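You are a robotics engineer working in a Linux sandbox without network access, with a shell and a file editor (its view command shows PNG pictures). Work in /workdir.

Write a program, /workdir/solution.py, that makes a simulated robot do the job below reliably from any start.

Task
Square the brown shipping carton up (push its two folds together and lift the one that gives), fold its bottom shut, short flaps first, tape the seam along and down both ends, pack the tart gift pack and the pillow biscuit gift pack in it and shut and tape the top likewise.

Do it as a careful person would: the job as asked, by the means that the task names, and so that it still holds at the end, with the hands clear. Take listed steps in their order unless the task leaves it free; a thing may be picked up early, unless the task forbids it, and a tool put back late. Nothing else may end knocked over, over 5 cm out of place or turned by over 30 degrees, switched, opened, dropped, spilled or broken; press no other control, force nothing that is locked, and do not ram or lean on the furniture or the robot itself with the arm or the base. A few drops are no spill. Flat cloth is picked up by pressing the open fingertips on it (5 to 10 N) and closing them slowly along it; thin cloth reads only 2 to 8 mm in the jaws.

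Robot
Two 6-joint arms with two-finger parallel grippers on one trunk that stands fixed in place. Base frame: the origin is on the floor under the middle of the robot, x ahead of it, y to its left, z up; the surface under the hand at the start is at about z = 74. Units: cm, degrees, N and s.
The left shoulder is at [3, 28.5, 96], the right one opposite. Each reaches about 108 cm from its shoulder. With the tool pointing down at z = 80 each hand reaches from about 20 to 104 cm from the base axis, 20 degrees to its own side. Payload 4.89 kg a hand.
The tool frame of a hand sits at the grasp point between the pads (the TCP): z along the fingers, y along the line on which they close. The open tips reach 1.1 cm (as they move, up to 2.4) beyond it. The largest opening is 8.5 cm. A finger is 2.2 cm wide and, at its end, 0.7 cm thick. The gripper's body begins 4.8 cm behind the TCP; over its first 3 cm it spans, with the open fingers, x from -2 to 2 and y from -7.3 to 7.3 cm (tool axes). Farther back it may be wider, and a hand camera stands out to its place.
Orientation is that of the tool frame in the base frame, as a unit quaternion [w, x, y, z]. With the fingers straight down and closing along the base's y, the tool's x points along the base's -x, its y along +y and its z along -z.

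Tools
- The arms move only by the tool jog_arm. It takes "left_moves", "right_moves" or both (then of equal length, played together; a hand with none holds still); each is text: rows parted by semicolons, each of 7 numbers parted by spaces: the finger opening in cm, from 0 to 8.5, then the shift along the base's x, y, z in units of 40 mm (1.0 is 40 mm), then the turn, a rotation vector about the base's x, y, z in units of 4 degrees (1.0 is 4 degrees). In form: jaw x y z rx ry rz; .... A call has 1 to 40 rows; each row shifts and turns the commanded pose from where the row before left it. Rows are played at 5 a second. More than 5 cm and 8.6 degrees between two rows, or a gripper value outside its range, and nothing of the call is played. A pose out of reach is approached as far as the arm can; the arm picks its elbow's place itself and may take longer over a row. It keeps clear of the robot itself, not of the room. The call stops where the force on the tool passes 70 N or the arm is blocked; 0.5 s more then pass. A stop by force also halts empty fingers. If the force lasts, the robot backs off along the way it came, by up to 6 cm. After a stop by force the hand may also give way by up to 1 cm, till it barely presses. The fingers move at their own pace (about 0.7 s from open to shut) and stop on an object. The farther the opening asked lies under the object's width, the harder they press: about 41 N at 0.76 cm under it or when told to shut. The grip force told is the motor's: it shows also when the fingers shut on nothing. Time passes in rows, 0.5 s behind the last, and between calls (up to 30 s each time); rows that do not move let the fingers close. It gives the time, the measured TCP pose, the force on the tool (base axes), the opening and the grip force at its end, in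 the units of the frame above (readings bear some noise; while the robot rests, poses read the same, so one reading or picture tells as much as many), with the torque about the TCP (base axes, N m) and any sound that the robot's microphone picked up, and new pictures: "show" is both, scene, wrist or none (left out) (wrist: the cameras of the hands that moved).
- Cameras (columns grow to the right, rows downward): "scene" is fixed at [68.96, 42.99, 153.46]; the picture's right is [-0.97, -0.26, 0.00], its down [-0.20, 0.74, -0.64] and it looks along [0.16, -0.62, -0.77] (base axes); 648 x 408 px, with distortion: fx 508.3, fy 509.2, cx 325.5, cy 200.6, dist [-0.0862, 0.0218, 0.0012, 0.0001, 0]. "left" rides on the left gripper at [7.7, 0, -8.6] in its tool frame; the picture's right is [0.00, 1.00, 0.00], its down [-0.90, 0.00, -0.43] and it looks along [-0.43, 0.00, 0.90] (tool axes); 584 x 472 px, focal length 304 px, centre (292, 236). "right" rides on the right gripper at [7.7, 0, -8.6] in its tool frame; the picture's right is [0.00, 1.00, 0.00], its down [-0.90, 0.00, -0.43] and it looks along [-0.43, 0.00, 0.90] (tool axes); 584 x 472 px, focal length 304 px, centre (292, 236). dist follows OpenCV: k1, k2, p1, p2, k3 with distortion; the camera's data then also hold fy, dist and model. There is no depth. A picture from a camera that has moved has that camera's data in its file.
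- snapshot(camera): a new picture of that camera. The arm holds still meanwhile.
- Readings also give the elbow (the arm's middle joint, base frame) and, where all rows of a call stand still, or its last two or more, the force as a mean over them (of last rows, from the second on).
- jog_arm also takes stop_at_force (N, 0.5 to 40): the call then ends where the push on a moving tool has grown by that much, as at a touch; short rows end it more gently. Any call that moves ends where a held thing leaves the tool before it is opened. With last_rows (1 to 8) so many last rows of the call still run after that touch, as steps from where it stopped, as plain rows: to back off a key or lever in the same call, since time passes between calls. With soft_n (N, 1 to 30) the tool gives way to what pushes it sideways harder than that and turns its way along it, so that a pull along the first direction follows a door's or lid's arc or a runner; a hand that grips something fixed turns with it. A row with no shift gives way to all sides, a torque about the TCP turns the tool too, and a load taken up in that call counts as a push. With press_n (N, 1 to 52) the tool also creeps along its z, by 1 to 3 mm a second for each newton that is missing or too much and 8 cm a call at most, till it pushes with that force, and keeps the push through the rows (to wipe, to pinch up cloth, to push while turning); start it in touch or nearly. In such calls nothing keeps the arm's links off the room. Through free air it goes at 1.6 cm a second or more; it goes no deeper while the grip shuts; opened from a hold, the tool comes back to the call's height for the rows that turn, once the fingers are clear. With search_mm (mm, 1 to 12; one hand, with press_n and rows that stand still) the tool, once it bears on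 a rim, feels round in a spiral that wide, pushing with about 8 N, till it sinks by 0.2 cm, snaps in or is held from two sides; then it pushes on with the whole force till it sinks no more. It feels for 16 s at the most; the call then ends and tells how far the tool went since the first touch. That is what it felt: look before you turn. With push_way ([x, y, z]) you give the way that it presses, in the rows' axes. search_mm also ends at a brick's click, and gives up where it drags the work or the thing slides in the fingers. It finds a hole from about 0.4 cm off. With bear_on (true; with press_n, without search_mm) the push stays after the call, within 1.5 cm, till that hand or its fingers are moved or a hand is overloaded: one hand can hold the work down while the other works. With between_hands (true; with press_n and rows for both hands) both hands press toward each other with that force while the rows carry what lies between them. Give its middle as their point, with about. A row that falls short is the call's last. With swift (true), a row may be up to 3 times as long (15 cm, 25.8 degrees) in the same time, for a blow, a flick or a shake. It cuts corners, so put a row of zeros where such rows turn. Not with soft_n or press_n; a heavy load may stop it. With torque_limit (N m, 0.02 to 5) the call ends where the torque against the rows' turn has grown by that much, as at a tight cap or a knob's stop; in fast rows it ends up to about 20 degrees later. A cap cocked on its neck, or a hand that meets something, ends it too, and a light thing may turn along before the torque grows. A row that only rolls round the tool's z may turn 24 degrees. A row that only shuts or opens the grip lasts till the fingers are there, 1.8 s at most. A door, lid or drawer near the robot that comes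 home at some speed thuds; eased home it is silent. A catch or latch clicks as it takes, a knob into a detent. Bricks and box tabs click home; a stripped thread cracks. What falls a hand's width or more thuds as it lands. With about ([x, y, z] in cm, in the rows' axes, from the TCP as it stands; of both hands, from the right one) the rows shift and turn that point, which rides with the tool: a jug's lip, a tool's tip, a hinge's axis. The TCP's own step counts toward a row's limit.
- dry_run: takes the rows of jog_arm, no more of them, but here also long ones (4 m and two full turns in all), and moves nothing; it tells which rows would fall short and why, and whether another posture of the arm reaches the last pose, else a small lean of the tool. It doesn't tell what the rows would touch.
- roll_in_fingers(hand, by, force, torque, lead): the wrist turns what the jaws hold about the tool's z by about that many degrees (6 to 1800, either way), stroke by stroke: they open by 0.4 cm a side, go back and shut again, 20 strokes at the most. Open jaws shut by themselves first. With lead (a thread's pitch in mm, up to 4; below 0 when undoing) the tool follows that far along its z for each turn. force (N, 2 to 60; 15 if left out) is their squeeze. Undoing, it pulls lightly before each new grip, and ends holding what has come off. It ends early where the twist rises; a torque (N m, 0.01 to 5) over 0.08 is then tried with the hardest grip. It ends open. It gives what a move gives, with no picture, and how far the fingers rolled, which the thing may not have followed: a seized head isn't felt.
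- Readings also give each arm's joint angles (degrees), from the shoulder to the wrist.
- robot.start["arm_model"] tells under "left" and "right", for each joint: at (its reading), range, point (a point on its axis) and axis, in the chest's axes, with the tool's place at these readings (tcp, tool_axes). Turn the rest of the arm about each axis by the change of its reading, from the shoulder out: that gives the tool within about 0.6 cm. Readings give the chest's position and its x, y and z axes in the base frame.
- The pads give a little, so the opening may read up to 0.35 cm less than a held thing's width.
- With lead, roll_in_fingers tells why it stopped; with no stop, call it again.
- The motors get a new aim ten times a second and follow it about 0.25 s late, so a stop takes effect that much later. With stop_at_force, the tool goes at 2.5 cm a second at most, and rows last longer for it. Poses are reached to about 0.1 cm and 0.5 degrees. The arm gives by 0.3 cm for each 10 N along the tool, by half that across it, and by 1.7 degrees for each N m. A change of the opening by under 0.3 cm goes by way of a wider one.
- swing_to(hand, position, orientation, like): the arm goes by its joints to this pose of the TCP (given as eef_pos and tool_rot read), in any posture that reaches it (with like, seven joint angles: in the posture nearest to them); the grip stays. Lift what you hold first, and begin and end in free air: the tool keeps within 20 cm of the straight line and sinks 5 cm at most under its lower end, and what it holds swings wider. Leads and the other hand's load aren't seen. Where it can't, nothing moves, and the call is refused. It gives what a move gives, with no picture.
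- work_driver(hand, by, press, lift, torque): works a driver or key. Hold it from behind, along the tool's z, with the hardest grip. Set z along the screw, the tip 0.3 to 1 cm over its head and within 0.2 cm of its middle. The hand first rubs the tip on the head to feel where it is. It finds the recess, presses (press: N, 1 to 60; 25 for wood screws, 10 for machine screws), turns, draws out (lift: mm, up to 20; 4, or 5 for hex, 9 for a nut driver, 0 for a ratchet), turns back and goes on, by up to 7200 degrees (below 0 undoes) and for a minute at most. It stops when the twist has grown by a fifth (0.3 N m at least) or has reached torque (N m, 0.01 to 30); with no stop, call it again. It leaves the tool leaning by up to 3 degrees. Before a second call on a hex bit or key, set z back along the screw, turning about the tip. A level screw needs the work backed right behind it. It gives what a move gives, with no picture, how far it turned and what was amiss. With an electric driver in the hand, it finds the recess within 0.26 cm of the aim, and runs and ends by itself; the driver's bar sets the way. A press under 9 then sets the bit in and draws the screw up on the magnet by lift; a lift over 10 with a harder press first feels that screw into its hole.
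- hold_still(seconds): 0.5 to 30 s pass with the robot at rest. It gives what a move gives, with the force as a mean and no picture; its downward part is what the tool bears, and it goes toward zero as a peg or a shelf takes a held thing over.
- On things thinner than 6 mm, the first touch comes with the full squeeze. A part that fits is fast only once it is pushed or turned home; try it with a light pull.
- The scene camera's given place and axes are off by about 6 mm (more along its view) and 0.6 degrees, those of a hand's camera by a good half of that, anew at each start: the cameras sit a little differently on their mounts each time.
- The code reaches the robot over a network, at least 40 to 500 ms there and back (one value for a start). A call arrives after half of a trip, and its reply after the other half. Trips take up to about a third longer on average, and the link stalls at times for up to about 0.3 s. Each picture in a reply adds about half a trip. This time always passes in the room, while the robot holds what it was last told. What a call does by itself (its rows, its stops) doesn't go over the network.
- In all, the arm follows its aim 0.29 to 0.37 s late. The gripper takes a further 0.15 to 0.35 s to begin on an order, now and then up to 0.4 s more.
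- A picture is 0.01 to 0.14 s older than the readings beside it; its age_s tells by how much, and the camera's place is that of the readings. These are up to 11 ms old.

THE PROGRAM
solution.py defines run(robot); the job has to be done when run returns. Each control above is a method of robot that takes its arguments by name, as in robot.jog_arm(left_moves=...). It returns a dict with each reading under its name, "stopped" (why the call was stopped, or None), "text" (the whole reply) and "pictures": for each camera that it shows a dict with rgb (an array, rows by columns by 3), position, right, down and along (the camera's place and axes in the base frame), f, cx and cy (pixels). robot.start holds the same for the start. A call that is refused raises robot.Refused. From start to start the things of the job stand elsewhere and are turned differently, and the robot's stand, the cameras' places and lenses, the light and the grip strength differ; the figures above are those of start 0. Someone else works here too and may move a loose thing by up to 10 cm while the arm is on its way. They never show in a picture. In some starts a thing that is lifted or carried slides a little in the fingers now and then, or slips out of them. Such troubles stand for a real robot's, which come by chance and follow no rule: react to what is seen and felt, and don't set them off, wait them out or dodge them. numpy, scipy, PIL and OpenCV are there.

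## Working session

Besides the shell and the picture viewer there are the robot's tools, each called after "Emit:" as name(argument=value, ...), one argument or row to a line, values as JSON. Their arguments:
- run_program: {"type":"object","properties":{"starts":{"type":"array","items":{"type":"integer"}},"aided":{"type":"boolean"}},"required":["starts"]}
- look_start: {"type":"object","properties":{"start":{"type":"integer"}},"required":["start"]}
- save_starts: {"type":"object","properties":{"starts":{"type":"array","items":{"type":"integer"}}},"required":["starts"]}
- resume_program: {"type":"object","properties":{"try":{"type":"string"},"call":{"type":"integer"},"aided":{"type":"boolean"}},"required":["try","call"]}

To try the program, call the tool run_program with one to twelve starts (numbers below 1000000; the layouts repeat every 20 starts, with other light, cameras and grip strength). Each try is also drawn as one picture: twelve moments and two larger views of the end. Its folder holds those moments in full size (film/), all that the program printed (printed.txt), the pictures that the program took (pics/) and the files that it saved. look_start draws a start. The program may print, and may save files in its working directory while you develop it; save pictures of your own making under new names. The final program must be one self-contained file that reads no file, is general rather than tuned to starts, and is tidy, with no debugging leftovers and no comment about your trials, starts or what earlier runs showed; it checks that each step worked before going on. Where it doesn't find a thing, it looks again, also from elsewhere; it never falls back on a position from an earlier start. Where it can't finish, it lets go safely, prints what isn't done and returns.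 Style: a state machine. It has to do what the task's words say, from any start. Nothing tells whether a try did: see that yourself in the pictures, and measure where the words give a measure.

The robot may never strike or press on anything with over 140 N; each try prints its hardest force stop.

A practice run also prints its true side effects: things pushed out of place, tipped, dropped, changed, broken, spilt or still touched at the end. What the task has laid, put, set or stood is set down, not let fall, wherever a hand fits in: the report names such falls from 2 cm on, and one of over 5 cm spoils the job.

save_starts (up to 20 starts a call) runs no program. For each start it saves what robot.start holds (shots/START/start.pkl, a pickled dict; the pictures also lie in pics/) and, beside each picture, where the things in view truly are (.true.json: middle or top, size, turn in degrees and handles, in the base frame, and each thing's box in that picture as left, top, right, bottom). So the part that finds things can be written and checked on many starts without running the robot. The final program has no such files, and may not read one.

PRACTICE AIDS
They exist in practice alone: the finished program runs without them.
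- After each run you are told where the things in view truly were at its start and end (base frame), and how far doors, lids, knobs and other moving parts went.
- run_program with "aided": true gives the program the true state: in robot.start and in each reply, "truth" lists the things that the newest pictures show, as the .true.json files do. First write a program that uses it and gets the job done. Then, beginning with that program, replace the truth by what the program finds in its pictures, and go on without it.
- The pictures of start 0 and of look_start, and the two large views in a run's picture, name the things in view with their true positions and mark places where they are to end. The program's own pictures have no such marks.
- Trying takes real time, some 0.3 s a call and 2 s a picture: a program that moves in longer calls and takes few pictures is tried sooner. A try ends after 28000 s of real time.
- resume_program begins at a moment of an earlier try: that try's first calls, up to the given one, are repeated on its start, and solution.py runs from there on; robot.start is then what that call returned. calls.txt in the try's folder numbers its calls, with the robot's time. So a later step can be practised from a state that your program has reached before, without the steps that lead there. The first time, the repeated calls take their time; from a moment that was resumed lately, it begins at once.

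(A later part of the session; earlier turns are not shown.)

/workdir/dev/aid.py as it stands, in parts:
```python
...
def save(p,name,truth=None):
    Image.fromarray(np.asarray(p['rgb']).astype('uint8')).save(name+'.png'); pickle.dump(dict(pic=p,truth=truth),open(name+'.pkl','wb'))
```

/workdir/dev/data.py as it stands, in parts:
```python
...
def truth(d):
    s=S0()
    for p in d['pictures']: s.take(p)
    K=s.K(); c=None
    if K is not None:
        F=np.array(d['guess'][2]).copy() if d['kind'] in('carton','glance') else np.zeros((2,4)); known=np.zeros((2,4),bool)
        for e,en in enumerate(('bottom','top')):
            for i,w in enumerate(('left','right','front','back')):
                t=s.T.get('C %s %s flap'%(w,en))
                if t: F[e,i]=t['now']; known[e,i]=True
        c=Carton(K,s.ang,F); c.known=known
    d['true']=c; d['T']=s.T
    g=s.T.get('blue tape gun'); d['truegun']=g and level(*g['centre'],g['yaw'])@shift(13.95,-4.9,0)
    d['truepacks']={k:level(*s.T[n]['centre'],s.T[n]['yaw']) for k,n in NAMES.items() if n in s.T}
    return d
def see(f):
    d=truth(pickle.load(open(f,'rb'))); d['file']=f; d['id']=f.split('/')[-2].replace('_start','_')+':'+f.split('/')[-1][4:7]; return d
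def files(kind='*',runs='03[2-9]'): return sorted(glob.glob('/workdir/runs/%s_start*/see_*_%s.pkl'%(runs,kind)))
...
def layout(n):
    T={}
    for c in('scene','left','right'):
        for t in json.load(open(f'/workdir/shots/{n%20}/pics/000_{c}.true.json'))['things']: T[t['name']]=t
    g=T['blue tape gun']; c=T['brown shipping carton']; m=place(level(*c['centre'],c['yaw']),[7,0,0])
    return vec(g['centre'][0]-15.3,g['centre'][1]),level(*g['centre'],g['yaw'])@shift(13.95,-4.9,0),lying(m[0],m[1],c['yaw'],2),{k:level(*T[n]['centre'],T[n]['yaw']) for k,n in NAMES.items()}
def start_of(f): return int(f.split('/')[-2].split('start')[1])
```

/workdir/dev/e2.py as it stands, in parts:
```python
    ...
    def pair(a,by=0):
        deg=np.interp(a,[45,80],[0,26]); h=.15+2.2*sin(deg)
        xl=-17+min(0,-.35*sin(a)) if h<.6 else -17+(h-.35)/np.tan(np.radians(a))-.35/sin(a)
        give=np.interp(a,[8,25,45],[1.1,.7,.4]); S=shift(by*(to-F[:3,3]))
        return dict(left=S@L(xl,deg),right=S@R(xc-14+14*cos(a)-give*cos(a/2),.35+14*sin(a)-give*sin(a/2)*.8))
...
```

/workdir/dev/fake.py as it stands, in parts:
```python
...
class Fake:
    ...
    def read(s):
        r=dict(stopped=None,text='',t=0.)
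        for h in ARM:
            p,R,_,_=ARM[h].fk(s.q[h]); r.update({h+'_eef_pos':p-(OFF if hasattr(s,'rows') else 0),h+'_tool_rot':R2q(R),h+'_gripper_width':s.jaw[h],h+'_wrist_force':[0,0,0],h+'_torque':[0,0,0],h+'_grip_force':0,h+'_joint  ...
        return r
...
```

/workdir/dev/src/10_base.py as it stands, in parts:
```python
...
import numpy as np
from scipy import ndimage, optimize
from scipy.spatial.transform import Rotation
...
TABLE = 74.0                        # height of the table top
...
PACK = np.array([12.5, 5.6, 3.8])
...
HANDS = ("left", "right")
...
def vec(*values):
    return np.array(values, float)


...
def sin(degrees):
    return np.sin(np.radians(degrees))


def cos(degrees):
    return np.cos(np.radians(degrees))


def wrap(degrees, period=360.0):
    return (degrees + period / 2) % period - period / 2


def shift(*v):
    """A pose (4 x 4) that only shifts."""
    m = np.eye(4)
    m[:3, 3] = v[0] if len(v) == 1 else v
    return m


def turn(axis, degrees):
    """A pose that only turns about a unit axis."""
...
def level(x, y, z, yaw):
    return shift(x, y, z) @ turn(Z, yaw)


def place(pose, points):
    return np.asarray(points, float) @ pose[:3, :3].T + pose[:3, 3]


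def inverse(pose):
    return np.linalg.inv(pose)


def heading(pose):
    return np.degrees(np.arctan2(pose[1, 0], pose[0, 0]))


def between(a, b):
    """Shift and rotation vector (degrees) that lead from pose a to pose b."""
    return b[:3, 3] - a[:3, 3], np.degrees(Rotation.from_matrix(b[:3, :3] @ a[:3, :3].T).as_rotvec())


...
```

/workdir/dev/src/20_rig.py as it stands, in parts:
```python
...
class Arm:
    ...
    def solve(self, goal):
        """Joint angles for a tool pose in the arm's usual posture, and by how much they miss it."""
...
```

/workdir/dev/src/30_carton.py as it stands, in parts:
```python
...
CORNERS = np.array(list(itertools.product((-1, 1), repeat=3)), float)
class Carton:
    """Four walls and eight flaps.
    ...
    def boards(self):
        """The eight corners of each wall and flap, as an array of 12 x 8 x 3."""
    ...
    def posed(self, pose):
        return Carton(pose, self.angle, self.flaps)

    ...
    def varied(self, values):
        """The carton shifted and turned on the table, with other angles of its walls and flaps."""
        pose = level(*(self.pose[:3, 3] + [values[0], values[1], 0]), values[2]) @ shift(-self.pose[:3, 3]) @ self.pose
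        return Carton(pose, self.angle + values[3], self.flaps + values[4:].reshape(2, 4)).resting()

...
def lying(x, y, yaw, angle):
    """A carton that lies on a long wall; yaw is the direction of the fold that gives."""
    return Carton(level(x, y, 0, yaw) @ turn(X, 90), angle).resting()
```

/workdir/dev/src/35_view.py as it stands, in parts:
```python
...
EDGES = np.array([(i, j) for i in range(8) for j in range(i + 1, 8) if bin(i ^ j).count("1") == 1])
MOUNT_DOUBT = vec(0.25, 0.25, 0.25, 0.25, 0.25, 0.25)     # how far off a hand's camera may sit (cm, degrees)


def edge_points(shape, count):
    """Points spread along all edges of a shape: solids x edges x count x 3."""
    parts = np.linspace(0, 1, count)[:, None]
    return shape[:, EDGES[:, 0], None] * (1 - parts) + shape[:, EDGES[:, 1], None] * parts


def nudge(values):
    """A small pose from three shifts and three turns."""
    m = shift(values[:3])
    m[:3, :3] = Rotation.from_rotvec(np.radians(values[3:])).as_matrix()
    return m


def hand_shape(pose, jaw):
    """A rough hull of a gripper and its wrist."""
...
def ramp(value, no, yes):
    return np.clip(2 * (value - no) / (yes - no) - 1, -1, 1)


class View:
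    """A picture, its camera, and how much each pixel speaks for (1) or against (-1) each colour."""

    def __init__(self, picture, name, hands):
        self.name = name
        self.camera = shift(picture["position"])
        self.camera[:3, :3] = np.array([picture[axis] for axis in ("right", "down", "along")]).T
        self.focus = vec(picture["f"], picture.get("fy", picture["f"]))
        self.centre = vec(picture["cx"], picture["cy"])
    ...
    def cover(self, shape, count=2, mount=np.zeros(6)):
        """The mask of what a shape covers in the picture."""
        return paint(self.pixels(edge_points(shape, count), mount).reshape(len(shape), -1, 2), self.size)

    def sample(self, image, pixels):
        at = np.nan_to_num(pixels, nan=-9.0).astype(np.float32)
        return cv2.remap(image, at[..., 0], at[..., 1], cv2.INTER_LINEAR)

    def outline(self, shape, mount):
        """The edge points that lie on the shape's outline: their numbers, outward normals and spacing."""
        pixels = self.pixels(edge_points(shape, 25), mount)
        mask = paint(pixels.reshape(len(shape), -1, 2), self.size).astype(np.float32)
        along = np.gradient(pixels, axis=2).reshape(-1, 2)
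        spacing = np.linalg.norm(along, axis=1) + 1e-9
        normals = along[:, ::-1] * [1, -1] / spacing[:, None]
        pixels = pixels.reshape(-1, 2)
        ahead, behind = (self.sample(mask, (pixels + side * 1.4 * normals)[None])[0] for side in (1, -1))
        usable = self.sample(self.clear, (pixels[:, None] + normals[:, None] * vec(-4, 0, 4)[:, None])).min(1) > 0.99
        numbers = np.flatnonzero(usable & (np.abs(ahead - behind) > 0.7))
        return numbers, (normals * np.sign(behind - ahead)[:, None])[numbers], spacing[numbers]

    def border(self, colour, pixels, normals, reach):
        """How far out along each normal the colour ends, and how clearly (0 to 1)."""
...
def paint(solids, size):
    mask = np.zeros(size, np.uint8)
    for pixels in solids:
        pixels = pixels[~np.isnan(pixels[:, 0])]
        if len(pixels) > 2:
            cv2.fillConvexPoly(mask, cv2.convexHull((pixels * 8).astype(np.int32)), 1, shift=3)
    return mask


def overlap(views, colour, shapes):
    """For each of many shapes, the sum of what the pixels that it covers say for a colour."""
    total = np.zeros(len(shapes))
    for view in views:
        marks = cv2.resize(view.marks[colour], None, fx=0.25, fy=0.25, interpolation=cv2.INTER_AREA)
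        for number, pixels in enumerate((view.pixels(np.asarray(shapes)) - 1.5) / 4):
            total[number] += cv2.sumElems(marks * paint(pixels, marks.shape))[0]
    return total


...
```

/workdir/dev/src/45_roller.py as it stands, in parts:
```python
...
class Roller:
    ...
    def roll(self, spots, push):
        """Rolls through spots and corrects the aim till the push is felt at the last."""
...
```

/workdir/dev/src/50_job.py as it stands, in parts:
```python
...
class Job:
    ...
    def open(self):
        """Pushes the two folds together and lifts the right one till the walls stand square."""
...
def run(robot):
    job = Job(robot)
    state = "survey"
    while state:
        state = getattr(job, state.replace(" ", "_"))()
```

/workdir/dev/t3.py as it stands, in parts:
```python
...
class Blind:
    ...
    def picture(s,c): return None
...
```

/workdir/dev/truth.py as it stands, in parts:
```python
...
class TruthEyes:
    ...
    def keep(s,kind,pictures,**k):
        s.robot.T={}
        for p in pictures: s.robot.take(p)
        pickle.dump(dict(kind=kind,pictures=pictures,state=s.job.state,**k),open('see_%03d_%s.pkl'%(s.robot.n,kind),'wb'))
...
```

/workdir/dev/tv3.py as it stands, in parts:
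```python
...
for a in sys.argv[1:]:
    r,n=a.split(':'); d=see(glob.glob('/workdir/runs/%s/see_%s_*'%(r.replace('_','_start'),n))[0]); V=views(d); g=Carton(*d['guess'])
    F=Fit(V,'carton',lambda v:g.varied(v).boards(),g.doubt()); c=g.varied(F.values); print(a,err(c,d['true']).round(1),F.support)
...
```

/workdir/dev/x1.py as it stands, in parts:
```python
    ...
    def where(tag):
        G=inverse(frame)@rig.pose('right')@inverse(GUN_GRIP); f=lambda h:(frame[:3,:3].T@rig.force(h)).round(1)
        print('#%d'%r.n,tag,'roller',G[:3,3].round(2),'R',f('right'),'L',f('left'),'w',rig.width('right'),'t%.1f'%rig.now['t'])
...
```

View /workdir/v/m.png

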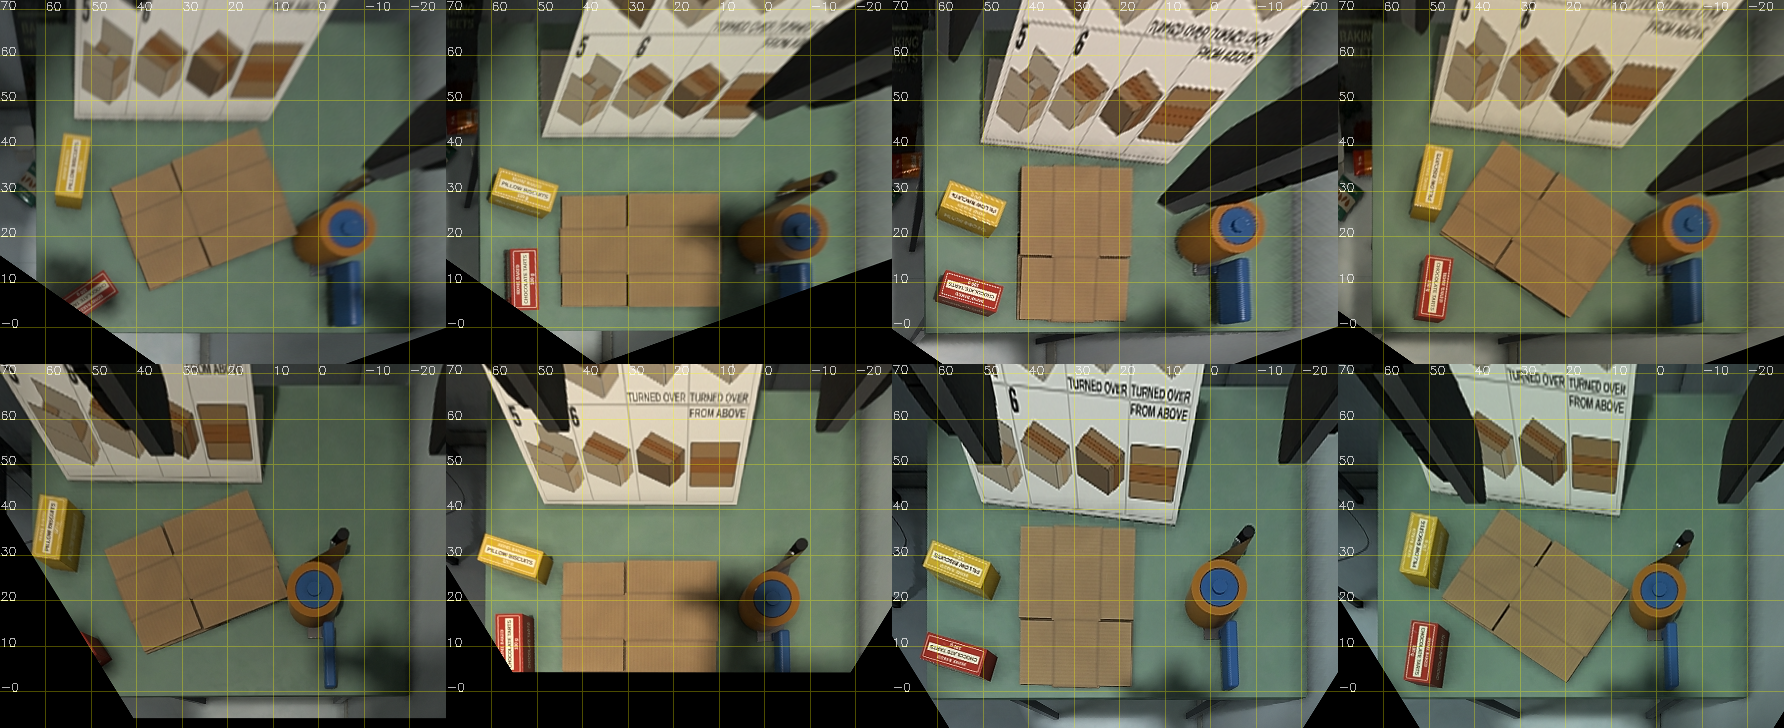

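```bash
cd /workdir/dev; python3 - <<'E'
f='src/35_view.py'; s=open(f).read()
a=s.index('class View:'); b=s.index('    def sample(self')
s=s[:a]+'''def chroma(rgb):
    """Two numbers for each pixel that shade does not change: red over green and green over blue."""
    return -np.diff(np.log(cv2.GaussianBlur(rgb, (0, 0), 0.8) + 6), axis=2)


def colour_marks(rgb, cast):
    """How much each pixel speaks for (1) or against (-1) each colour; black ones say nothing."""
    warm, deep = np.moveaxis(chroma(rgb) - cast, 2, 0)
    light, lowest = rgb.max(2), np.minimum.reduce
    marks = {
        "tart": lowest([ramp(warm, 0.25, 0.5), ramp(warm - deep, 0.1, 0.35)]),
        "pillow": lowest([ramp(deep - 2 * warm, 0.17, 0.37), ramp(deep, 0.42, 0.62), ramp(warm, -0.1, 0.0)]),
        "tape": lowest([ramp(deep, 0.44, 0.6), ramp(warm, 0.17, 0.25), ramp(deep - warm, 0.14, 0.28),
                        ramp(deep - 2 * warm, 0.5, 0.35)]),
        "blue": lowest([ramp(-warm, 0.15, 0.3), ramp(-deep, 0.08, 0.25)]),
        "table": lowest([ramp(-warm, 0.05, 0.13), ramp(deep - warm, 0.14, 0.28), ramp(deep, 0.0, 0.08)]),
        "paper": lowest([ramp(warm, -0.06, 0.0), ramp(warm + deep, 0.4, 0.25), ramp(light, 70, 120)]),
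    }
    marks["carton"] = lowest([ramp(warm, -0.02, 0.09), ramp(warm + deep, 0.24, 0.42), -marks["tart"], -marks["pillow"]])
    marks["gun"] = np.maximum(marks["tape"], marks["blue"])
    black = lowest([ramp(light, 50, 35), ramp(np.hypot(warm, deep), 0.2, 0.1)]).clip(0, 1)
    return {name: mark * (1 - black) for name, mark in marks.items()}


class View:
    """A picture with its camera; what the hands hide says nothing."""

    def __init__(self, picture, hand, hands_shape, cast, mount):
        self.hand, self.mount = hand, mount
        self.camera = shift(picture["position"])
        self.camera[:3, :3] = np.array([picture[axis] for axis in ("right", "down", "along")]).T
        self.focus = vec(picture["f"], picture.get("fy", picture["f"]))
        self.centre = vec(picture["cx"], picture["cy"])
        self.bend = np.array(picture.get("dist", np.zeros(5)), float)
        self.rgb = cv2.GaussianBlur(np.asarray(picture["rgb"], np.float32), (0, 0), 0.8)
        self.size = self.rgb.shape[:2]
        self.clear = 1 - self.cover(hands_shape)
        self.marks = {name: (mark * self.clear).astype(np.float32) for name, mark in colour_marks(self.rgb, cast).items()}

    def pixels(self, points, mount=None):
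        """Where points lie in the picture; nan for those beside or behind the camera."""
        seen = place(inverse(self.camera @ nudge(self.mount if mount is None else mount)), points)
        flat = seen[..., :2] / np.where(seen[..., 2:] > 0.8, seen[..., 2:], np.nan)
        square = np.minimum((flat ** 2).sum(-1, keepdims=True), 1.0)
        return flat * (1 + self.bend[0] * square + self.bend[1] * square ** 2) * self.focus + self.centre

    def cover(self, shape):
        """The mask of what a shape covers in the picture."""
        return paint(self.pixels(edge_points(shape)).reshape(len(shape), -1, 2), self.size)

'''+s[b:]
s=s.replace('''def edge_points(shape, count):
    """Points spread along all edges of a shape: solids x edges x count x 3."""
    parts = np.linspace(0, 1, count)[:, None]''','''def edge_points(shape):
    """Points spread along all edges of a shape: solids x edges x points x 3."""
    parts = np.linspace(0, 1, 25)[:, None]''')
s=s.replace("edge_points(shape, 25)","edge_points(shape)").replace("self.size).astype(np.float32)\n        along","self.size)\n        along")
s=s.replace("    mask = np.zeros(size, np.uint8)","    mask = np.zeros(size, np.float32)")
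s=s.replace("MOUNT_DOUBT = vec(0.25, 0.25, 0.25, 0.25, 0.25, 0.25)     # how far off a hand's camera may sit (cm, degrees)","MOUNT_DOUBT = 0.25          # how far off a hand's camera may sit (cm and degrees)\nTABLE_CHROMA = vec(-0.17, 0.16)")
a=s.index('def overlap(')
s=s[:a]+'''def overlap(views, colour, shapes, against=1.0):
    """For each of many shapes, the sum of what the pixels that it covers say for a colour."""
    total = np.zeros(len(shapes))
    for view in views:
        marks = cv2.resize(view.marks[colour], None, fx=0.25, fy=0.25, interpolation=cv2.INTER_AREA)
        marks[marks < 0] *= against
        for number, pixels in enumerate((view.pixels(np.asarray(shapes)) - 1.5) / 4):
            total[number] += np.vdot(marks, paint(pixels, marks.shape))
    return total


def search(views, colour, shape, reach, swing, against=0.2):
    """The level move, within reach (cm) and swing (degrees), that lays a shape on the most of a colour."""
    middle = shape.mean((0, 1))

    def move(x, y, yaw):
        return level(*(middle + [x, y, 0]), yaw) @ shift(-middle)

    step = vec(4, 4, 30)
    grid = vec(*itertools.product(*(np.arange(-int(r / s), int(r / s) + 1) for r, s in zip((reach, reach, swing), step))))
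    tries = grid * step
    for _ in range(4):
        scores = overlap(views, colour, [place(move(*t), shape) for t in tries], against)
        best = tries[np.argsort(-scores)[:3]]
        step /= 2
        tries = np.unique((best[:, None] + vec(*itertools.product((-1, 0, 1), repeat=3)) * step).reshape(-1, 3), axis=0)
    return move(*best[0])


class Fit:
    """Varies a shape till its outline lies on the border of a colour in all views.

    shape_of turns values into a shape; doubt tells how far each value is likely to be from 0. The
    cameras' mounts are fitted along; known tells how well they are known already. support is the
    part of the outline that was found, length how much of it was in view (pixels).
    """

    def __init__(self, views, colour, shape_of, doubt, known, reaches=(20, 16, 12, 9, 7, 5, 4, 4, 4)):
        count = len(doubt)
        doubt = np.r_[doubt, np.full(12, MOUNT_DOUBT)]
        prior = linalg.block_diag(np.eye(count), known)
        values = np.zeros(len(doubt))
        for reach in reaches:
            shapes = [shape_of(values[:count] + 0.02 * step) for step in np.eye(count + 1, count, -1) * doubt[:count]]
            points = [edge_points(shape).reshape(-1, 3) for shape in shapes]
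            firmness, pull = prior.copy(), -prior @ (values / doubt)
            self.length, found = 1e-6, 0.0
            for view in views:
                own = count + 6 * HANDS.index(view.hand) + np.arange(6)
                mount = view.mount + values[own]
                numbers, normals, spacing = view.outline(shapes[0], mount)
                if len(numbers) == 0:
                    continue
                pixels = [view.pixels(p[numbers], mount) for p in points]
                pixels += [view.pixels(points[0][numbers], mount + 0.02 * step) for step in np.diag(doubt[own])]
                slope = np.zeros((len(numbers), len(doubt)))
                slope[:, np.r_[:count, own]] = np.nan_to_num(((pixels[1:] - pixels[0]) * normals).sum(2).T / 0.02)
                miss, clarity = view.border(colour, pixels[0], normals, reach)
                blur = np.hypot(1, 0.07 * view.focus[0] / np.linalg.norm(points[0][numbers] - view.camera[:3, 3], axis=1))
                weight = clarity * spacing / (1 + (2.5 * miss / reach / blur) ** 2) / (reach * blur) ** 2
                firmness += slope.T @ (slope * weight[:, None])
                pull += slope.T @ (miss * weight)
                self.length += spacing.sum()
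                found += spacing[(clarity > 0.3) & (np.abs(miss) < 2.5 * blur)].sum()
            values += np.linalg.solve(firmness, pull) * doubt
        self.values, self.mounts = values[:count], values[count:]
        self.known = np.linalg.inv(np.linalg.inv(firmness)[count:, count:])
        self.support = found / self.length
'''
open(f,'w').write(s)
f='src/10_base.py'; s=open(f).read()
s=s.replace("from scipy import ndimage, optimize","from scipy import linalg, ndimage")
open(f,'w').write(s)
E
cat > src/40_eyes.py <<'E'
# ---------------------------------------------------------------- finding the things

def disc(x, y, radius, half):
    """A round slab about the z axis, made of crossing solids."""
    return [place(level(x, y, 0, yaw), CORNERS * [radius * cos(7.5), radius * sin(15), half]) for yaw in range(0, 180, 30)]


# The tape gun's frame: the origin in the roller, x along the handle toward the roller, y toward the roll.
GUN_SHAPE = np.array([CORNERS * [6.4, 1.1, 1.75] + [-23.1, 3.1, 0], *disc(-10.2, 6.05, 5.1, 2.4)])
GUN_HEIGHT = 2.9
TABLE_SHAPE = np.array([(CORNERS + [1, 1, 0]) * [34, 41, 0.01]])
LEAFLET_SHAPE = np.array([place(turn(Y, 28), (CORNERS + Z) * [0.1, 21, 14.85])])


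class Eyes:
    """Takes pictures with the hands' cameras and learns their colour casts and mounts as it goes."""

    def __init__(self, rig):
        self.rig = rig
        self.casts = dict.fromkeys(HANDS, np.zeros(2))
        self.mounts = np.zeros(12)
        self.known = np.eye(12)

    def look(self, hands=HANDS):
        return [self.view(hand, self.rig.robot.snapshot(camera=hand)["pictures"][hand]) for hand in hands]

    def view(self, hand, picture):
        rgb = np.asarray(picture["rgb"], np.float32)
        colours = chroma(rgb)[rgb.max(2) > 60]
        green = colours[np.linalg.norm(colours - TABLE_CHROMA - self.casts[hand], axis=1) < 0.12]
        if len(green) > 15000:
            self.casts[hand] = np.median(green, axis=0) - TABLE_CHROMA
        hands = np.concatenate([hand_shape(self.rig.pose(h), self.rig.width(h)) for h in HANDS])
        return View(picture, hand, hands, self.casts[hand], self.mounts.reshape(2, 6)[HANDS.index(hand)])

    def learn(self, fit):
        if fit.support > 0.8:
            self.mounts += fit.mounts
            self.known += 0.5 * (fit.known - self.known)

    def fit_rigid(self, views, colour, shape, pose):
        """A thing that lies on the table near a pose: its fitted pose and the fit."""
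        def moved(values):
            return level(*(pose[:3, 3] + [*values[:2], 0]), values[2]) @ shift(-pose[:3, 3]) @ pose

        fit = Fit(views, colour, lambda values: place(moved(values), shape), vec(3, 3, 10), self.known)
        return moved(fit.values), fit

    def find(self, views, colour, shape, guess, reach, swing, least=0.5):
        """The pose of a thing within reach (cm) and swing (degrees) of a guess, or None."""
        start = search(views, colour, place(guess, shape), reach, swing) @ guess
        pose, fit = self.fit_rigid(views, colour, shape, start)
        self.last = fit
        return pose if fit.support > least and fit.length > 60 else None

    def table(self, views):
        """The table's frame, at its near right corner."""
        return self.find(views, "table", TABLE_SHAPE, level(55, -66, TABLE, 0), 24, 0, least=0.35)

    def leaflet(self, views, table):
        """The leaflet's frame, in the middle of its foot."""
        return self.find(views, "paper", LEAFLET_SHAPE, table @ shift(42, 44, 0), 16, 0, least=0.25)

    def gun(self, views, guess, reach=12, swing=60):
        return self.find(views, "gun", GUN_SHAPE, guess, reach, swing)

    def pack(self, views, name, guess, reach=12):
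        return self.find(views, name, CORNERS[None] * PACK / 2, guess, reach, 90)

    def fit_carton(self, views, guess):
        fit = Fit(views, "carton", lambda values: guess.varied(values).boards(), guess.doubt(), self.known)
        return guess.varied(fit.values), fit

    def carton(self, views, guess, reach=12, swing=60):
        """The carton, if it has about the guessed shape, or None."""
        carton, fit = self.fit_carton(views, guess)
        if fit.support < 0.8:
            start = guess.posed(search(views, "carton", guess.boards(), reach, swing, against=0.6) @ guess.pose)
            carton, fit = max((carton, fit), self.fit_carton(views, start), key=lambda pair: pair[1].support)
        self.learn(fit)
        self.last = fit
        return carton if fit.support > 0.65 and fit.length > 300 else None
E
cat > tv1.py <<'E'
from data import *
from PIL import Image, ImageDraw
import time
class PRig:
    def pose(s,h): return s.p['tools'][h]
    def width(s,h): return s.p['jaws'][h]
def new_eyes(): return Eyes(PRig())
def views(E,d):
    out=[]
    for p in d['pictures']:
        if p['name'] in HANDS: E.rig.p=p; out.append(E.view(p['name'],p))
    return out
def show(v,colour,shapes=(),cols=((0,255,255),(255,0,255),(255,255,0),(0,255,0),(255,255,255),(255,128,0)),tint=.3):
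    m=v.marks[colour]; im=(v.rgb/255)**.7*255
    im=im*(1-tint)+tint*np.stack([m.clip(0,1)*255,0*m,(-m).clip(0,1)*255],-1); im=im.astype('uint8').copy()
    for s,c in zip(shapes,cols):
        if s is None: continue
        cs,_=cv2.findContours(v.cover(s).astype('uint8'),cv2.RETR_LIST,cv2.CHAIN_APPROX_NONE); cv2.drawContours(im,cs,-1,c,1)
    return im
def sheet(ims,cols,scale,labels=None):
    W=Image.new('RGB',(int(584*scale)*cols,int(472*scale)*((len(ims)+cols-1)//cols)))
    for k,im in enumerate(ims):
        i=Image.fromarray(im); s=min(584/i.width,472/i.height)*scale; i=i.resize((int(i.width*s),int(i.height*s)),Image.LANCZOS)
        if labels: ImageDraw.Draw(i).text((3,3),labels[k],fill=(255,255,0))
        W.paste(i,((k%cols)*int(584*scale),(k//cols)*int(472*scale)))
    W.save('/workdir/v/m.png')
def err(c,t):
    d=c.pose[:3,3]-t.pose[:3,3]; w=between(t.pose,c.pose)[1]
    return np.r_[d,w[2],c.angle-t.angle,np.where(getattr(t,'known',True),c.flaps-t.flaps,0).ravel()]
def perr(p,t,per=360): return None if p is None else np.r_[(p-t)[:2,3],wrap(heading(p)-heading(t),per)].round(1)
def get(a):
    r,n=a.split(':'); return see(glob.glob('/workdir/runs/%s/see_%s_*'%(r.replace('_','_start'),n))[0])
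E
cat > tv4.py <<'E'
from tv1 import *
ims=[];L=[]
for f in files('all','0[23]*'):
    d=see(f)
    if 'tools' not in d['pictures'][0]: continue
    E=new_eyes(); V=views(E,d); x0,G,C,P=layout(start_of(f)); t0=time.time(); o=d['id']
    T=E.table(V); o+=' table %s %.2f'%(perr(T,level(*x0,74,0)),E.last.support)
    if T is None: print(o); continue
    lf=E.leaflet(V,T); o+=' leaf %s %.2f'%(perr(lf,level(*x0,74,0)),E.last.support)
    mid=T@shift(26,41,0)
    g=E.gun(V,mid@shift(0,0,2.9)@shift(14,-5,0),36,180); o+=' gun %s %.2f'%(perr(g,G),E.last.support)
    pk={}
    for n in P: pk[n]=E.pack(V,n,mid@shift(0,0,1.9),40); o+=' %s %s %.2f'%(n[0],perr(pk[n],P[n],180),E.last.support)
    c=E.carton(V,lying(*mid[:2,3],-90,2),28,90); o+=' C %s %.2f'%(c and perr(c.pose,C.pose,180),E.last.support)
    print(o,'%.1fs'%(time.time()-t0))
    sh=lambda p,s:None if p is None else place(p,s)
    if len(ims)<8:
      for v,col in zip(V,('table','paper') if len(ims)%4 else ('gun','pillow')): ims.append(show(v,col,[sh(T,TABLE_SHAPE),sh(lf,LEAFLET_SHAPE),sh(g,GUN_SHAPE),*[sh(p,CORNERS[None]*PACK/2) for p in pk.values()],c and c.boards()])); L.append(d['id']+col)
sheet(ims,4,.8,L)
E
python3 tv4.py
```

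```text
021_0:004 table [ -1.2 -20.   -0.3] 0.84 leaf [41.8 29.  -7.3] 0.96 gun [ 0.2 -0.9 -1.6] 0.82 t [ 0.4 -0.6 -0.9] 0.63 p [ 0.3 -0.5 -0.9] 0.93 C [ 0.7 -0.4  0. ] 0.98 5.2s
021_11:004 table [ -1.6 -19.6  -0.3] 0.74 leaf [41.2 19.5 11.5] 0.98 gun [ 0.  -0.6 -1. ] 0.77 t [-3.7 -3.2 89.1] 0.97 p [ 0.2 -0.4 -0.7] 0.91 C [ 0.2 -0.1 -0.6] 0.99 5.1s
025_0:004 table [ -1.2 -20.   -0.3] 0.85 leaf [41.8 29.  -7.3] 0.96 gun [ 0.3 -0.9 -1.5] 0.78 t [ 0.4 -0.6 -1.4] 0.63 p [ 0.3 -0.5 -1. ] 0.92 C [ 0.7 -0.5 -0.1] 0.98 6.8s
025_12:004 table [ -1.  -20.2   0.1] 0.81 leaf [45.2 33.  -0.3] 0.97 gun [ 0.4 -0.4 -0.4] 0.80 t [ 0.  -0.   0.8] 0.94 p [ 0.2  0.  -0. ] 0.92 C [ 0.5 -0.2  0.2] 0.94 7.2s
025_22:004 table [ -1.5 -19.6  -0.3] 0.75 leaf [40.8 28.1  0.2] 0.98 gun [-0.5 -1.  -2.7] 0.66 t [-0.   0.4  0.5] 0.65 p [ 0.3 -0.2 -0.5] 0.85 C [-0.  -0.5 -0.2] 0.99 6.5s
025_5:004 table [ -2.1 -19.7  -0.6] 0.79 leaf [38.2 29.  -6.8] 0.97 gun [-0.4 -0.8 -1.9] 0.84 t [ 0.4 -0.3 -1.4] 0.57 p [-0.  -0.2 -1.8] 0.94 C [-0.  -0.5 -0.8] 0.98 6.9s
029_12:004 table [ -1.  -20.1   0.1] 0.83 leaf [45.2 33.  -0.3] 0.97 gun [ 0.4 -0.3 -0.3] 0.81 t [ 0.  -0.   0.9] 0.94 p [0.2 0.  0. ] 0.93 C [ 0.5 -0.1  0.2] 0.95 7.4s
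029_22:004 table [ -1.5 -19.6  -0.3] 0.76 leaf [40.9 28.1  0.2] 0.97 gun [-0.5 -1.  -2.8] 0.67 t [-0.   0.4  0.2] 0.64 p [ 0.3 -0.2 -0.5] 0.86 C [-0.  -0.5 -0.2] 0.99 7.4s
029_25:004 table [ -1.4 -19.9  -0. ] 0.79 leaf [38.8 29.2 -6.1] 0.98 gun [ 0.2 -0.6 -0.9] 0.84 t [-0.1  0.2 -0.1] 0.78 p [ 0.1  0.2 -0.7] 0.97 C [ 0.2 -0.5 -0.2] 0.97 7.2s
032_12:004 table [ -1.  -20.1   0.1] 0.82 leaf [45.2 33.  -0.2] 0.97 gun [ 0.4 -0.3 -0.3] 0.81 t [ 0.  -0.   0.8] 0.93 p [0.2 0.  0. ] 0.90 C [ 0.6 -0.2  0.2] 0.95 6.7s
032_22:004 table [ -1.6 -19.6  -0.3] 0.76 leaf [40.8 28.1  0.1] 0.97 gun [-0.5 -1.  -2.7] 0.68 t None 0.47 p [ 0.3 -0.2 -0.5] 0.85 C [-0.  -0.5 -0.3] 0.99 6.7s
032_25:004 table [ -1.5 -19.9  -0.1] 0.79 leaf [38.8 29.2 -6.1] 0.98 gun [ 0.2 -0.6 -0.8] 0.84 t [-0.1  0.2  0. ] 0.79 p [ 0.1  0.2 -0.8] 0.96 C [ 0.2 -0.5 -0.2] 0.97 7.0s
033_40:004 table [ -1.4 -19.6  -0.3] 0.83 leaf [41.4 29.3 -7.4] 0.98 gun [-0.1 -0.7 -1.6] 0.81 t [ 0.1 -0.4 -1.4] 0.57 p [ 0.1 -0.2 -1. ] 0.93 C [ 0.5 -0.2 -0.1] 0.98 6.0s
033_43:004 table [ -1.7 -19.7  -0.3] 0.79 leaf [34.8 17.4  4.8] 0.99 gun [ 0.1 -0.7 -1.5] 0.84 t [ 0.2 -0.1 -1.7] 0.61 p [ 0.2  0.1 -0.5] 0.92 C [ 0.2 -0.2 -0.4] 0.98 6.3s
033_47:004 table [ -1.4 -19.9  -0.3] 0.77 leaf [35.4 22.8 -8.5] 0.96 gun [-0.3 -0.2 -1.2] 0.77 t None 0.49 p [-0.2  0.1 -0.9] 0.91 C [ 0.1 -0.1 -0.3] 0.99 6.6s
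033_50:004 table [ -1.7 -19.3  -0.3] 0.69 leaf [33.1 30.5 -2.2] 0.99 gun [ 0.  -0.7 -1.5] 0.85 t [-0.   0.3  0. ] 0.71 p [ 0.2  0.2 -0.9] 0.94 C [ 0.1 -0.2  0.1] 0.98 6.3s
```

View /workdir/v/m.png

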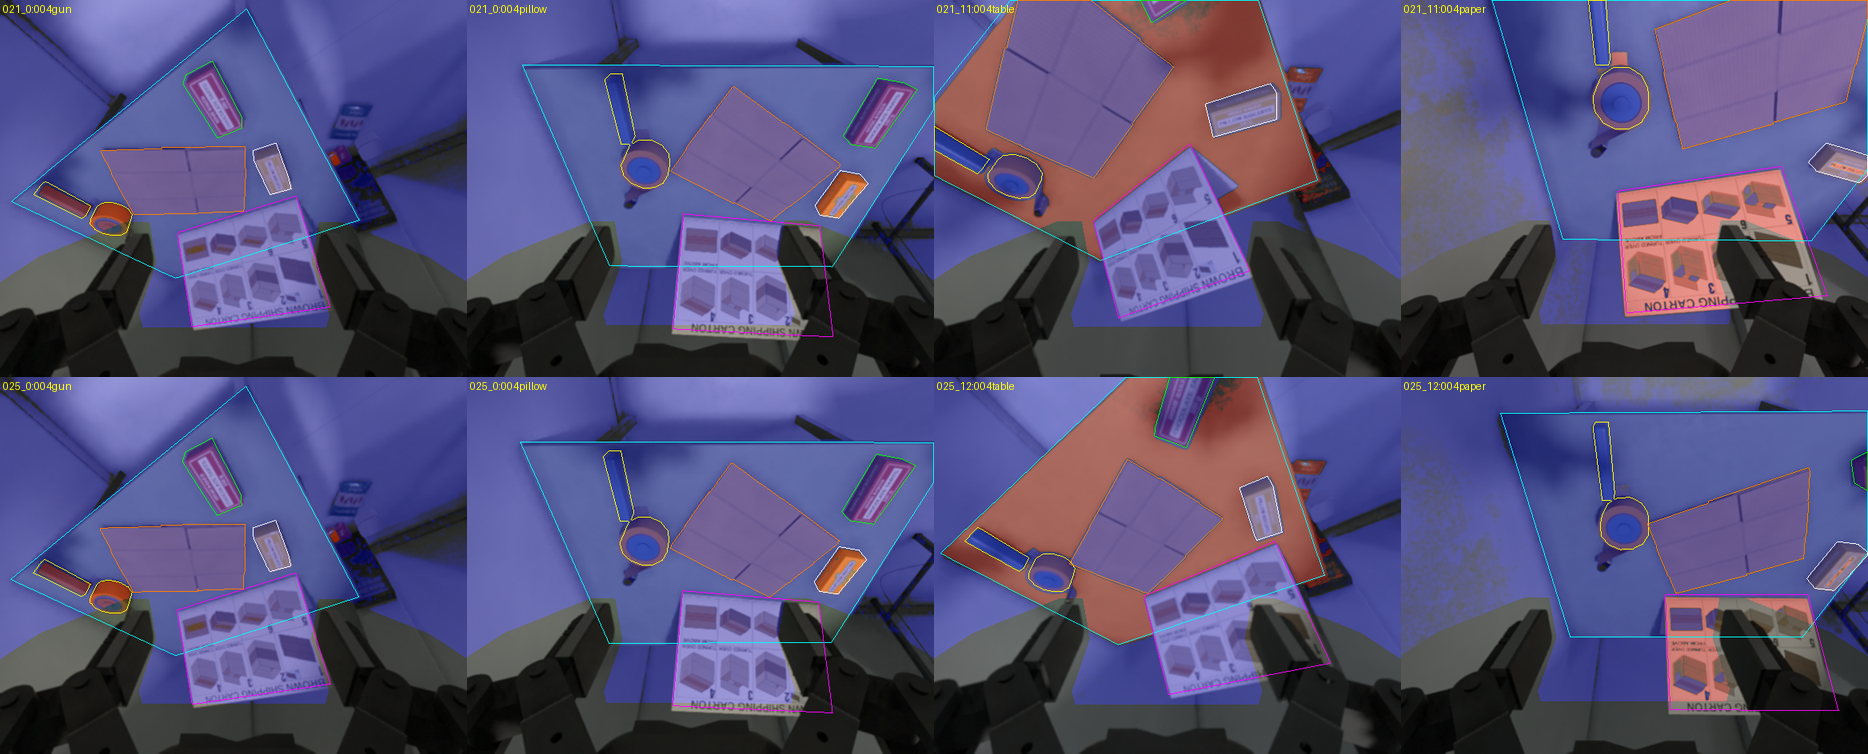

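```bash
cd /workdir/dev; python3 - <<'E'
f='src/35_view.py'; s=open(f).read()
s=s.replace('lowest([ramp(warm, 0.25, 0.5), ramp(warm - deep, 0.1, 0.35)])','lowest([ramp(warm, 0.1, 0.26), ramp(warm - deep, 0.0, 0.15)])')
s=s.replace('''    def outline(self''','''    def shows(self, points):
        """The share of some points that lie in the picture, clear of the hands."""
        return self.sample(self.clear, self.pixels(points.reshape(1, -1, 3))).mean()

    def outline(self''')
open(f,'w').write(s)
f='src/40_eyes.py'; s=open(f).read()
s=s.replace("[0.1, 21, 14.85]","[0.1, 21, 15.4]").replace("turn(Y, 28)","turn(Y, 27)")
open(f,'w').write(s)
E
cat > tv5.py <<'E'
from tv1 import *
from multiprocessing import Pool
def one(run):
    E=new_eyes(); out=[]; R=[]; keep=[]
    for f in sorted(glob.glob(run+'/see_*.pkl')):
        d=see(f); k=d['kind']; V=views(E,d); t=d['true']; o=None
        if k=='all':
            x0,G,C,P=layout(start_of(f)); E.carton(V,C)
        elif k=='carton' and t:
            c=E.carton(V,Carton(*d['guess'])); F=E.last
            if c is None: o='NONE %.2f'%F.support
            else:
                e=err(c,t); R.append(e); fl=e[5:][np.abs(e[5:]).argmax()]
                if np.abs(e[:2]).max()>.45 or abs(e[3])>1.5 or abs(fl)>12 or F.support<.82: o='err %s flap %.0f sup %.2f'%(e[:5].round(1),fl,F.support)
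        elif k=='glance' and t:
            g=Carton(*d['guess']); c,F=E.fit_carton(V,g); e=err(c,t); E.learn(F)
            if np.abs(e[:2]).max()>.5 or abs(e[3])>2 or F.support<.8 or F.length<500: o='glance err %s sup %.2f len %.0f'%(e[:5].round(1),F.support,F.length)
        elif k=='gun' and d['truegun'] is not None:
            g=E.gun(V,d['guess']); keep.append((f,E.mounts.copy(),dict(E.casts)))
            if '-g' in sys.argv: o='gun %s %.2f %.0f'%(perr(g if g is None else g@shift(-20,3,0),d['truegun']@shift(-20,3,0)),E.last.support,E.last.length)
        elif k=='pack' and d['guess'] is not None and d['name'] in d['truepacks']:
            g=E.pack(V,d['name'],d['guess']); e=perr(g,d['truepacks'][d['name']],180)
            if e is None or np.abs(e[:2]).max()>.3 or abs(e[2])>2 or E.last.support<.8: o='pack %s %s %.2f %.0f'%(d['name'],e,E.last.support,E.last.length)
        elif k in('held','pack'): keep.append((f,E.mounts.copy(),dict(E.casts)))
        if o: out.append('%s %s %s'%(d['id'],d['state'],o))
    e=np.array(R); out.append('%s mean %s sd %s mount %s'%(run[-11:],e[:,:5].mean(0).round(2),e[:,:5].std(0).round(2),E.mounts.round(1)))
    return '\n'.join(out),keep
if __name__=='__main__':
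    runs=[r for r in sorted(glob.glob('/workdir/runs/%s_*'%sys.argv[1])) if len(glob.glob(r+'/see_*'))>5]; K=[]
    for o,k in Pool(2).imap(one,runs): print(o,flush=True); K+=k
    pickle.dump(K,open('/tmp/keep.pkl','wb'))
E
export OMP_NUM_THREADS=1; time python3 tv5.py '03[23]' -g
```

```text
032_12:098 take gun gun [ 0.4  0.1 -0.6] 0.76 757
032_12:100 take gun gun [-0.5  0.4 -2.1] 0.59 971
032_12:162 turn over err [ 0.2  0.2  0.3  0.6 -0. ] flap 2 sup 0.76
032_12:185 take pack pack tart [0. 0. 1.] 0.68 385
032_12:244 take gun gun [ 0.3 -0.1 -0.2] 0.71 759
032_12:246 take gun gun [-0.3  0.1 -0.8] 0.54 926
032_start12 mean [ 0.08 -0.01  0.02  0.01 -0.04] sd [0.08 0.06 0.09 0.21 0.24] mount [-0.   0.1 -0.2  0.1  0.3 -0.   0.1 -0.2 -0.2  0.  -0.3  0.1]
032_22:057 align err [ 0.1 -0.   0.1 -0.5 -0.1] flap 5 sup 0.81
032_22:085 take gun gun [ 0.5  0.1 -1.4] 0.75 743
032_22:087 take gun gun [-0.5  0.4 -2.7] 0.52 953
032_22:169 take pack pack tart [0.  0.1 0.4] 0.71 388
032_22:188 take pack pack pillow None 0.42 531
032_22:198 take pack pack pillow [-0.1  0.1 -0.4] 0.77 646
032_22:238 take gun gun [ 0.4  0.  -0.9] 0.75 721
032_22:240 take gun gun None 0.49 917
032_start22 mean [ 0.05 -0.03  0.02 -0.21  0.11] sd [0.08 0.06 0.05 0.2  0.3 ] mount [-0.1 -0.2 -0.1 -0.2 -0.2  0.1  0.4  0.3 -0.  -0.1  0.3 -0.1]
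032_25:108 take gun gun [ 0.4  0.1 -1.2] 0.77 742
032_25:110 take gun gun [-0.5  0.3 -2.4] 0.56 1013
032_25:172 turn over err [0.1 0.2 0.3 0.2 0.6] flap 3 sup 0.78
032_25:251 fold long err [-0.1  0.   0.   0.  -0.1] flap -17 sup 0.93
032_25:253 take gun gun [ 0.4 -0.  -0.6] 0.70 736
032_25:255 take gun gun None 0.47 948
032_start25 mean [0.02 0.07 0.02 0.08 0.02] sd [0.06 0.06 0.07 0.14 0.25] mount [ 0.   0.6 -0.8 -0.1 -0.3  0.2  0.5 -0.4  0.6 -0.3 -0.   0.1]
033_43:087 take gun gun [ 0.3  0.  -0.9] 0.78 737
033_43:089 take gun gun [-0.5  0.3 -2.4] 0.51 958
033_43:151 turn over err [0.2 0.1 0.4 0.2 0.6] flap 3 sup 0.79
033_43:174 take pack pack tart [ 0.2  0.1 -0.5] 0.71 396
033_43:192 take pack pack pillow [-0.  -0.  -0.2] 0.68 664
033_43:232 take gun gun [ 0.4 -0.1 -0.7] 0.76 705
033_43:234 take gun gun [-0.4  0.1 -1.4] 0.52 933
033_start43 mean [ 0.08 -0.01  0.03 -0.17 -0.06] sd [0.08 0.05 0.09 0.14 0.37] mount [ 0.   0.2  0.2 -0.   0.1 -0.2  0.1  0.1 -0.1  0.  -0.1 -0. ]
033_47:038 stand glance err [-0.   0.1  0.  -0.2  0.6] sup 0.66 len 3008
033_47:085 take gun gun [ 0.5  0.1 -1. ] 0.74 716
033_47:087 take gun gun [-0.5  0.4 -2.4] 0.56 936
033_47:227 take gun gun [ 0.5 -0.  -1.1] 0.77 770
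033_47:229 take gun gun [-0.4  0.2 -1.7] 0.51 946
033_start47 mean [ 0.06 -0.03  0.03 -0.04  0.07] sd [0.07 0.05 0.07 0.17 0.26] mount [ 0.1  0.  -0.5 -0.5  0.1 -0.3 -0.1  0.3 -0.  -0.3 -0.2  0.2]
033_50:086 take gun gun [ 0.2  0.2 -1.2] 0.76 743
033_50:088 take gun gun [-0.6  0.5 -2.5] 0.55 1006
033_50:148 turn over err [0.1 0.3 0.3 0.1 0.4] flap 3 sup 0.78
033_50:205 fold short glance err [ 0.   0.1 -0.  -0.2 -0.1] sup 0.80 len 1554
033_50:230 take gun gun [ 0.3  0.  -0.8] 0.75 728
033_50:232 take gun gun [-0.5  0.2 -1.4] 0.53 974
033_start50 mean [ 0.03  0.08  0.03 -0.16 -0.05] sd [0.09 0.06 0.09 0.18 0.22] mount [ 0.1 -0.1  0.2 -0.3 -0.2  0.1  0.4 -0.2  0.1 -0.2 -0.1 -0.2]
real	1m32.942s
user	2m57.069s
sys	0m2.018s
```

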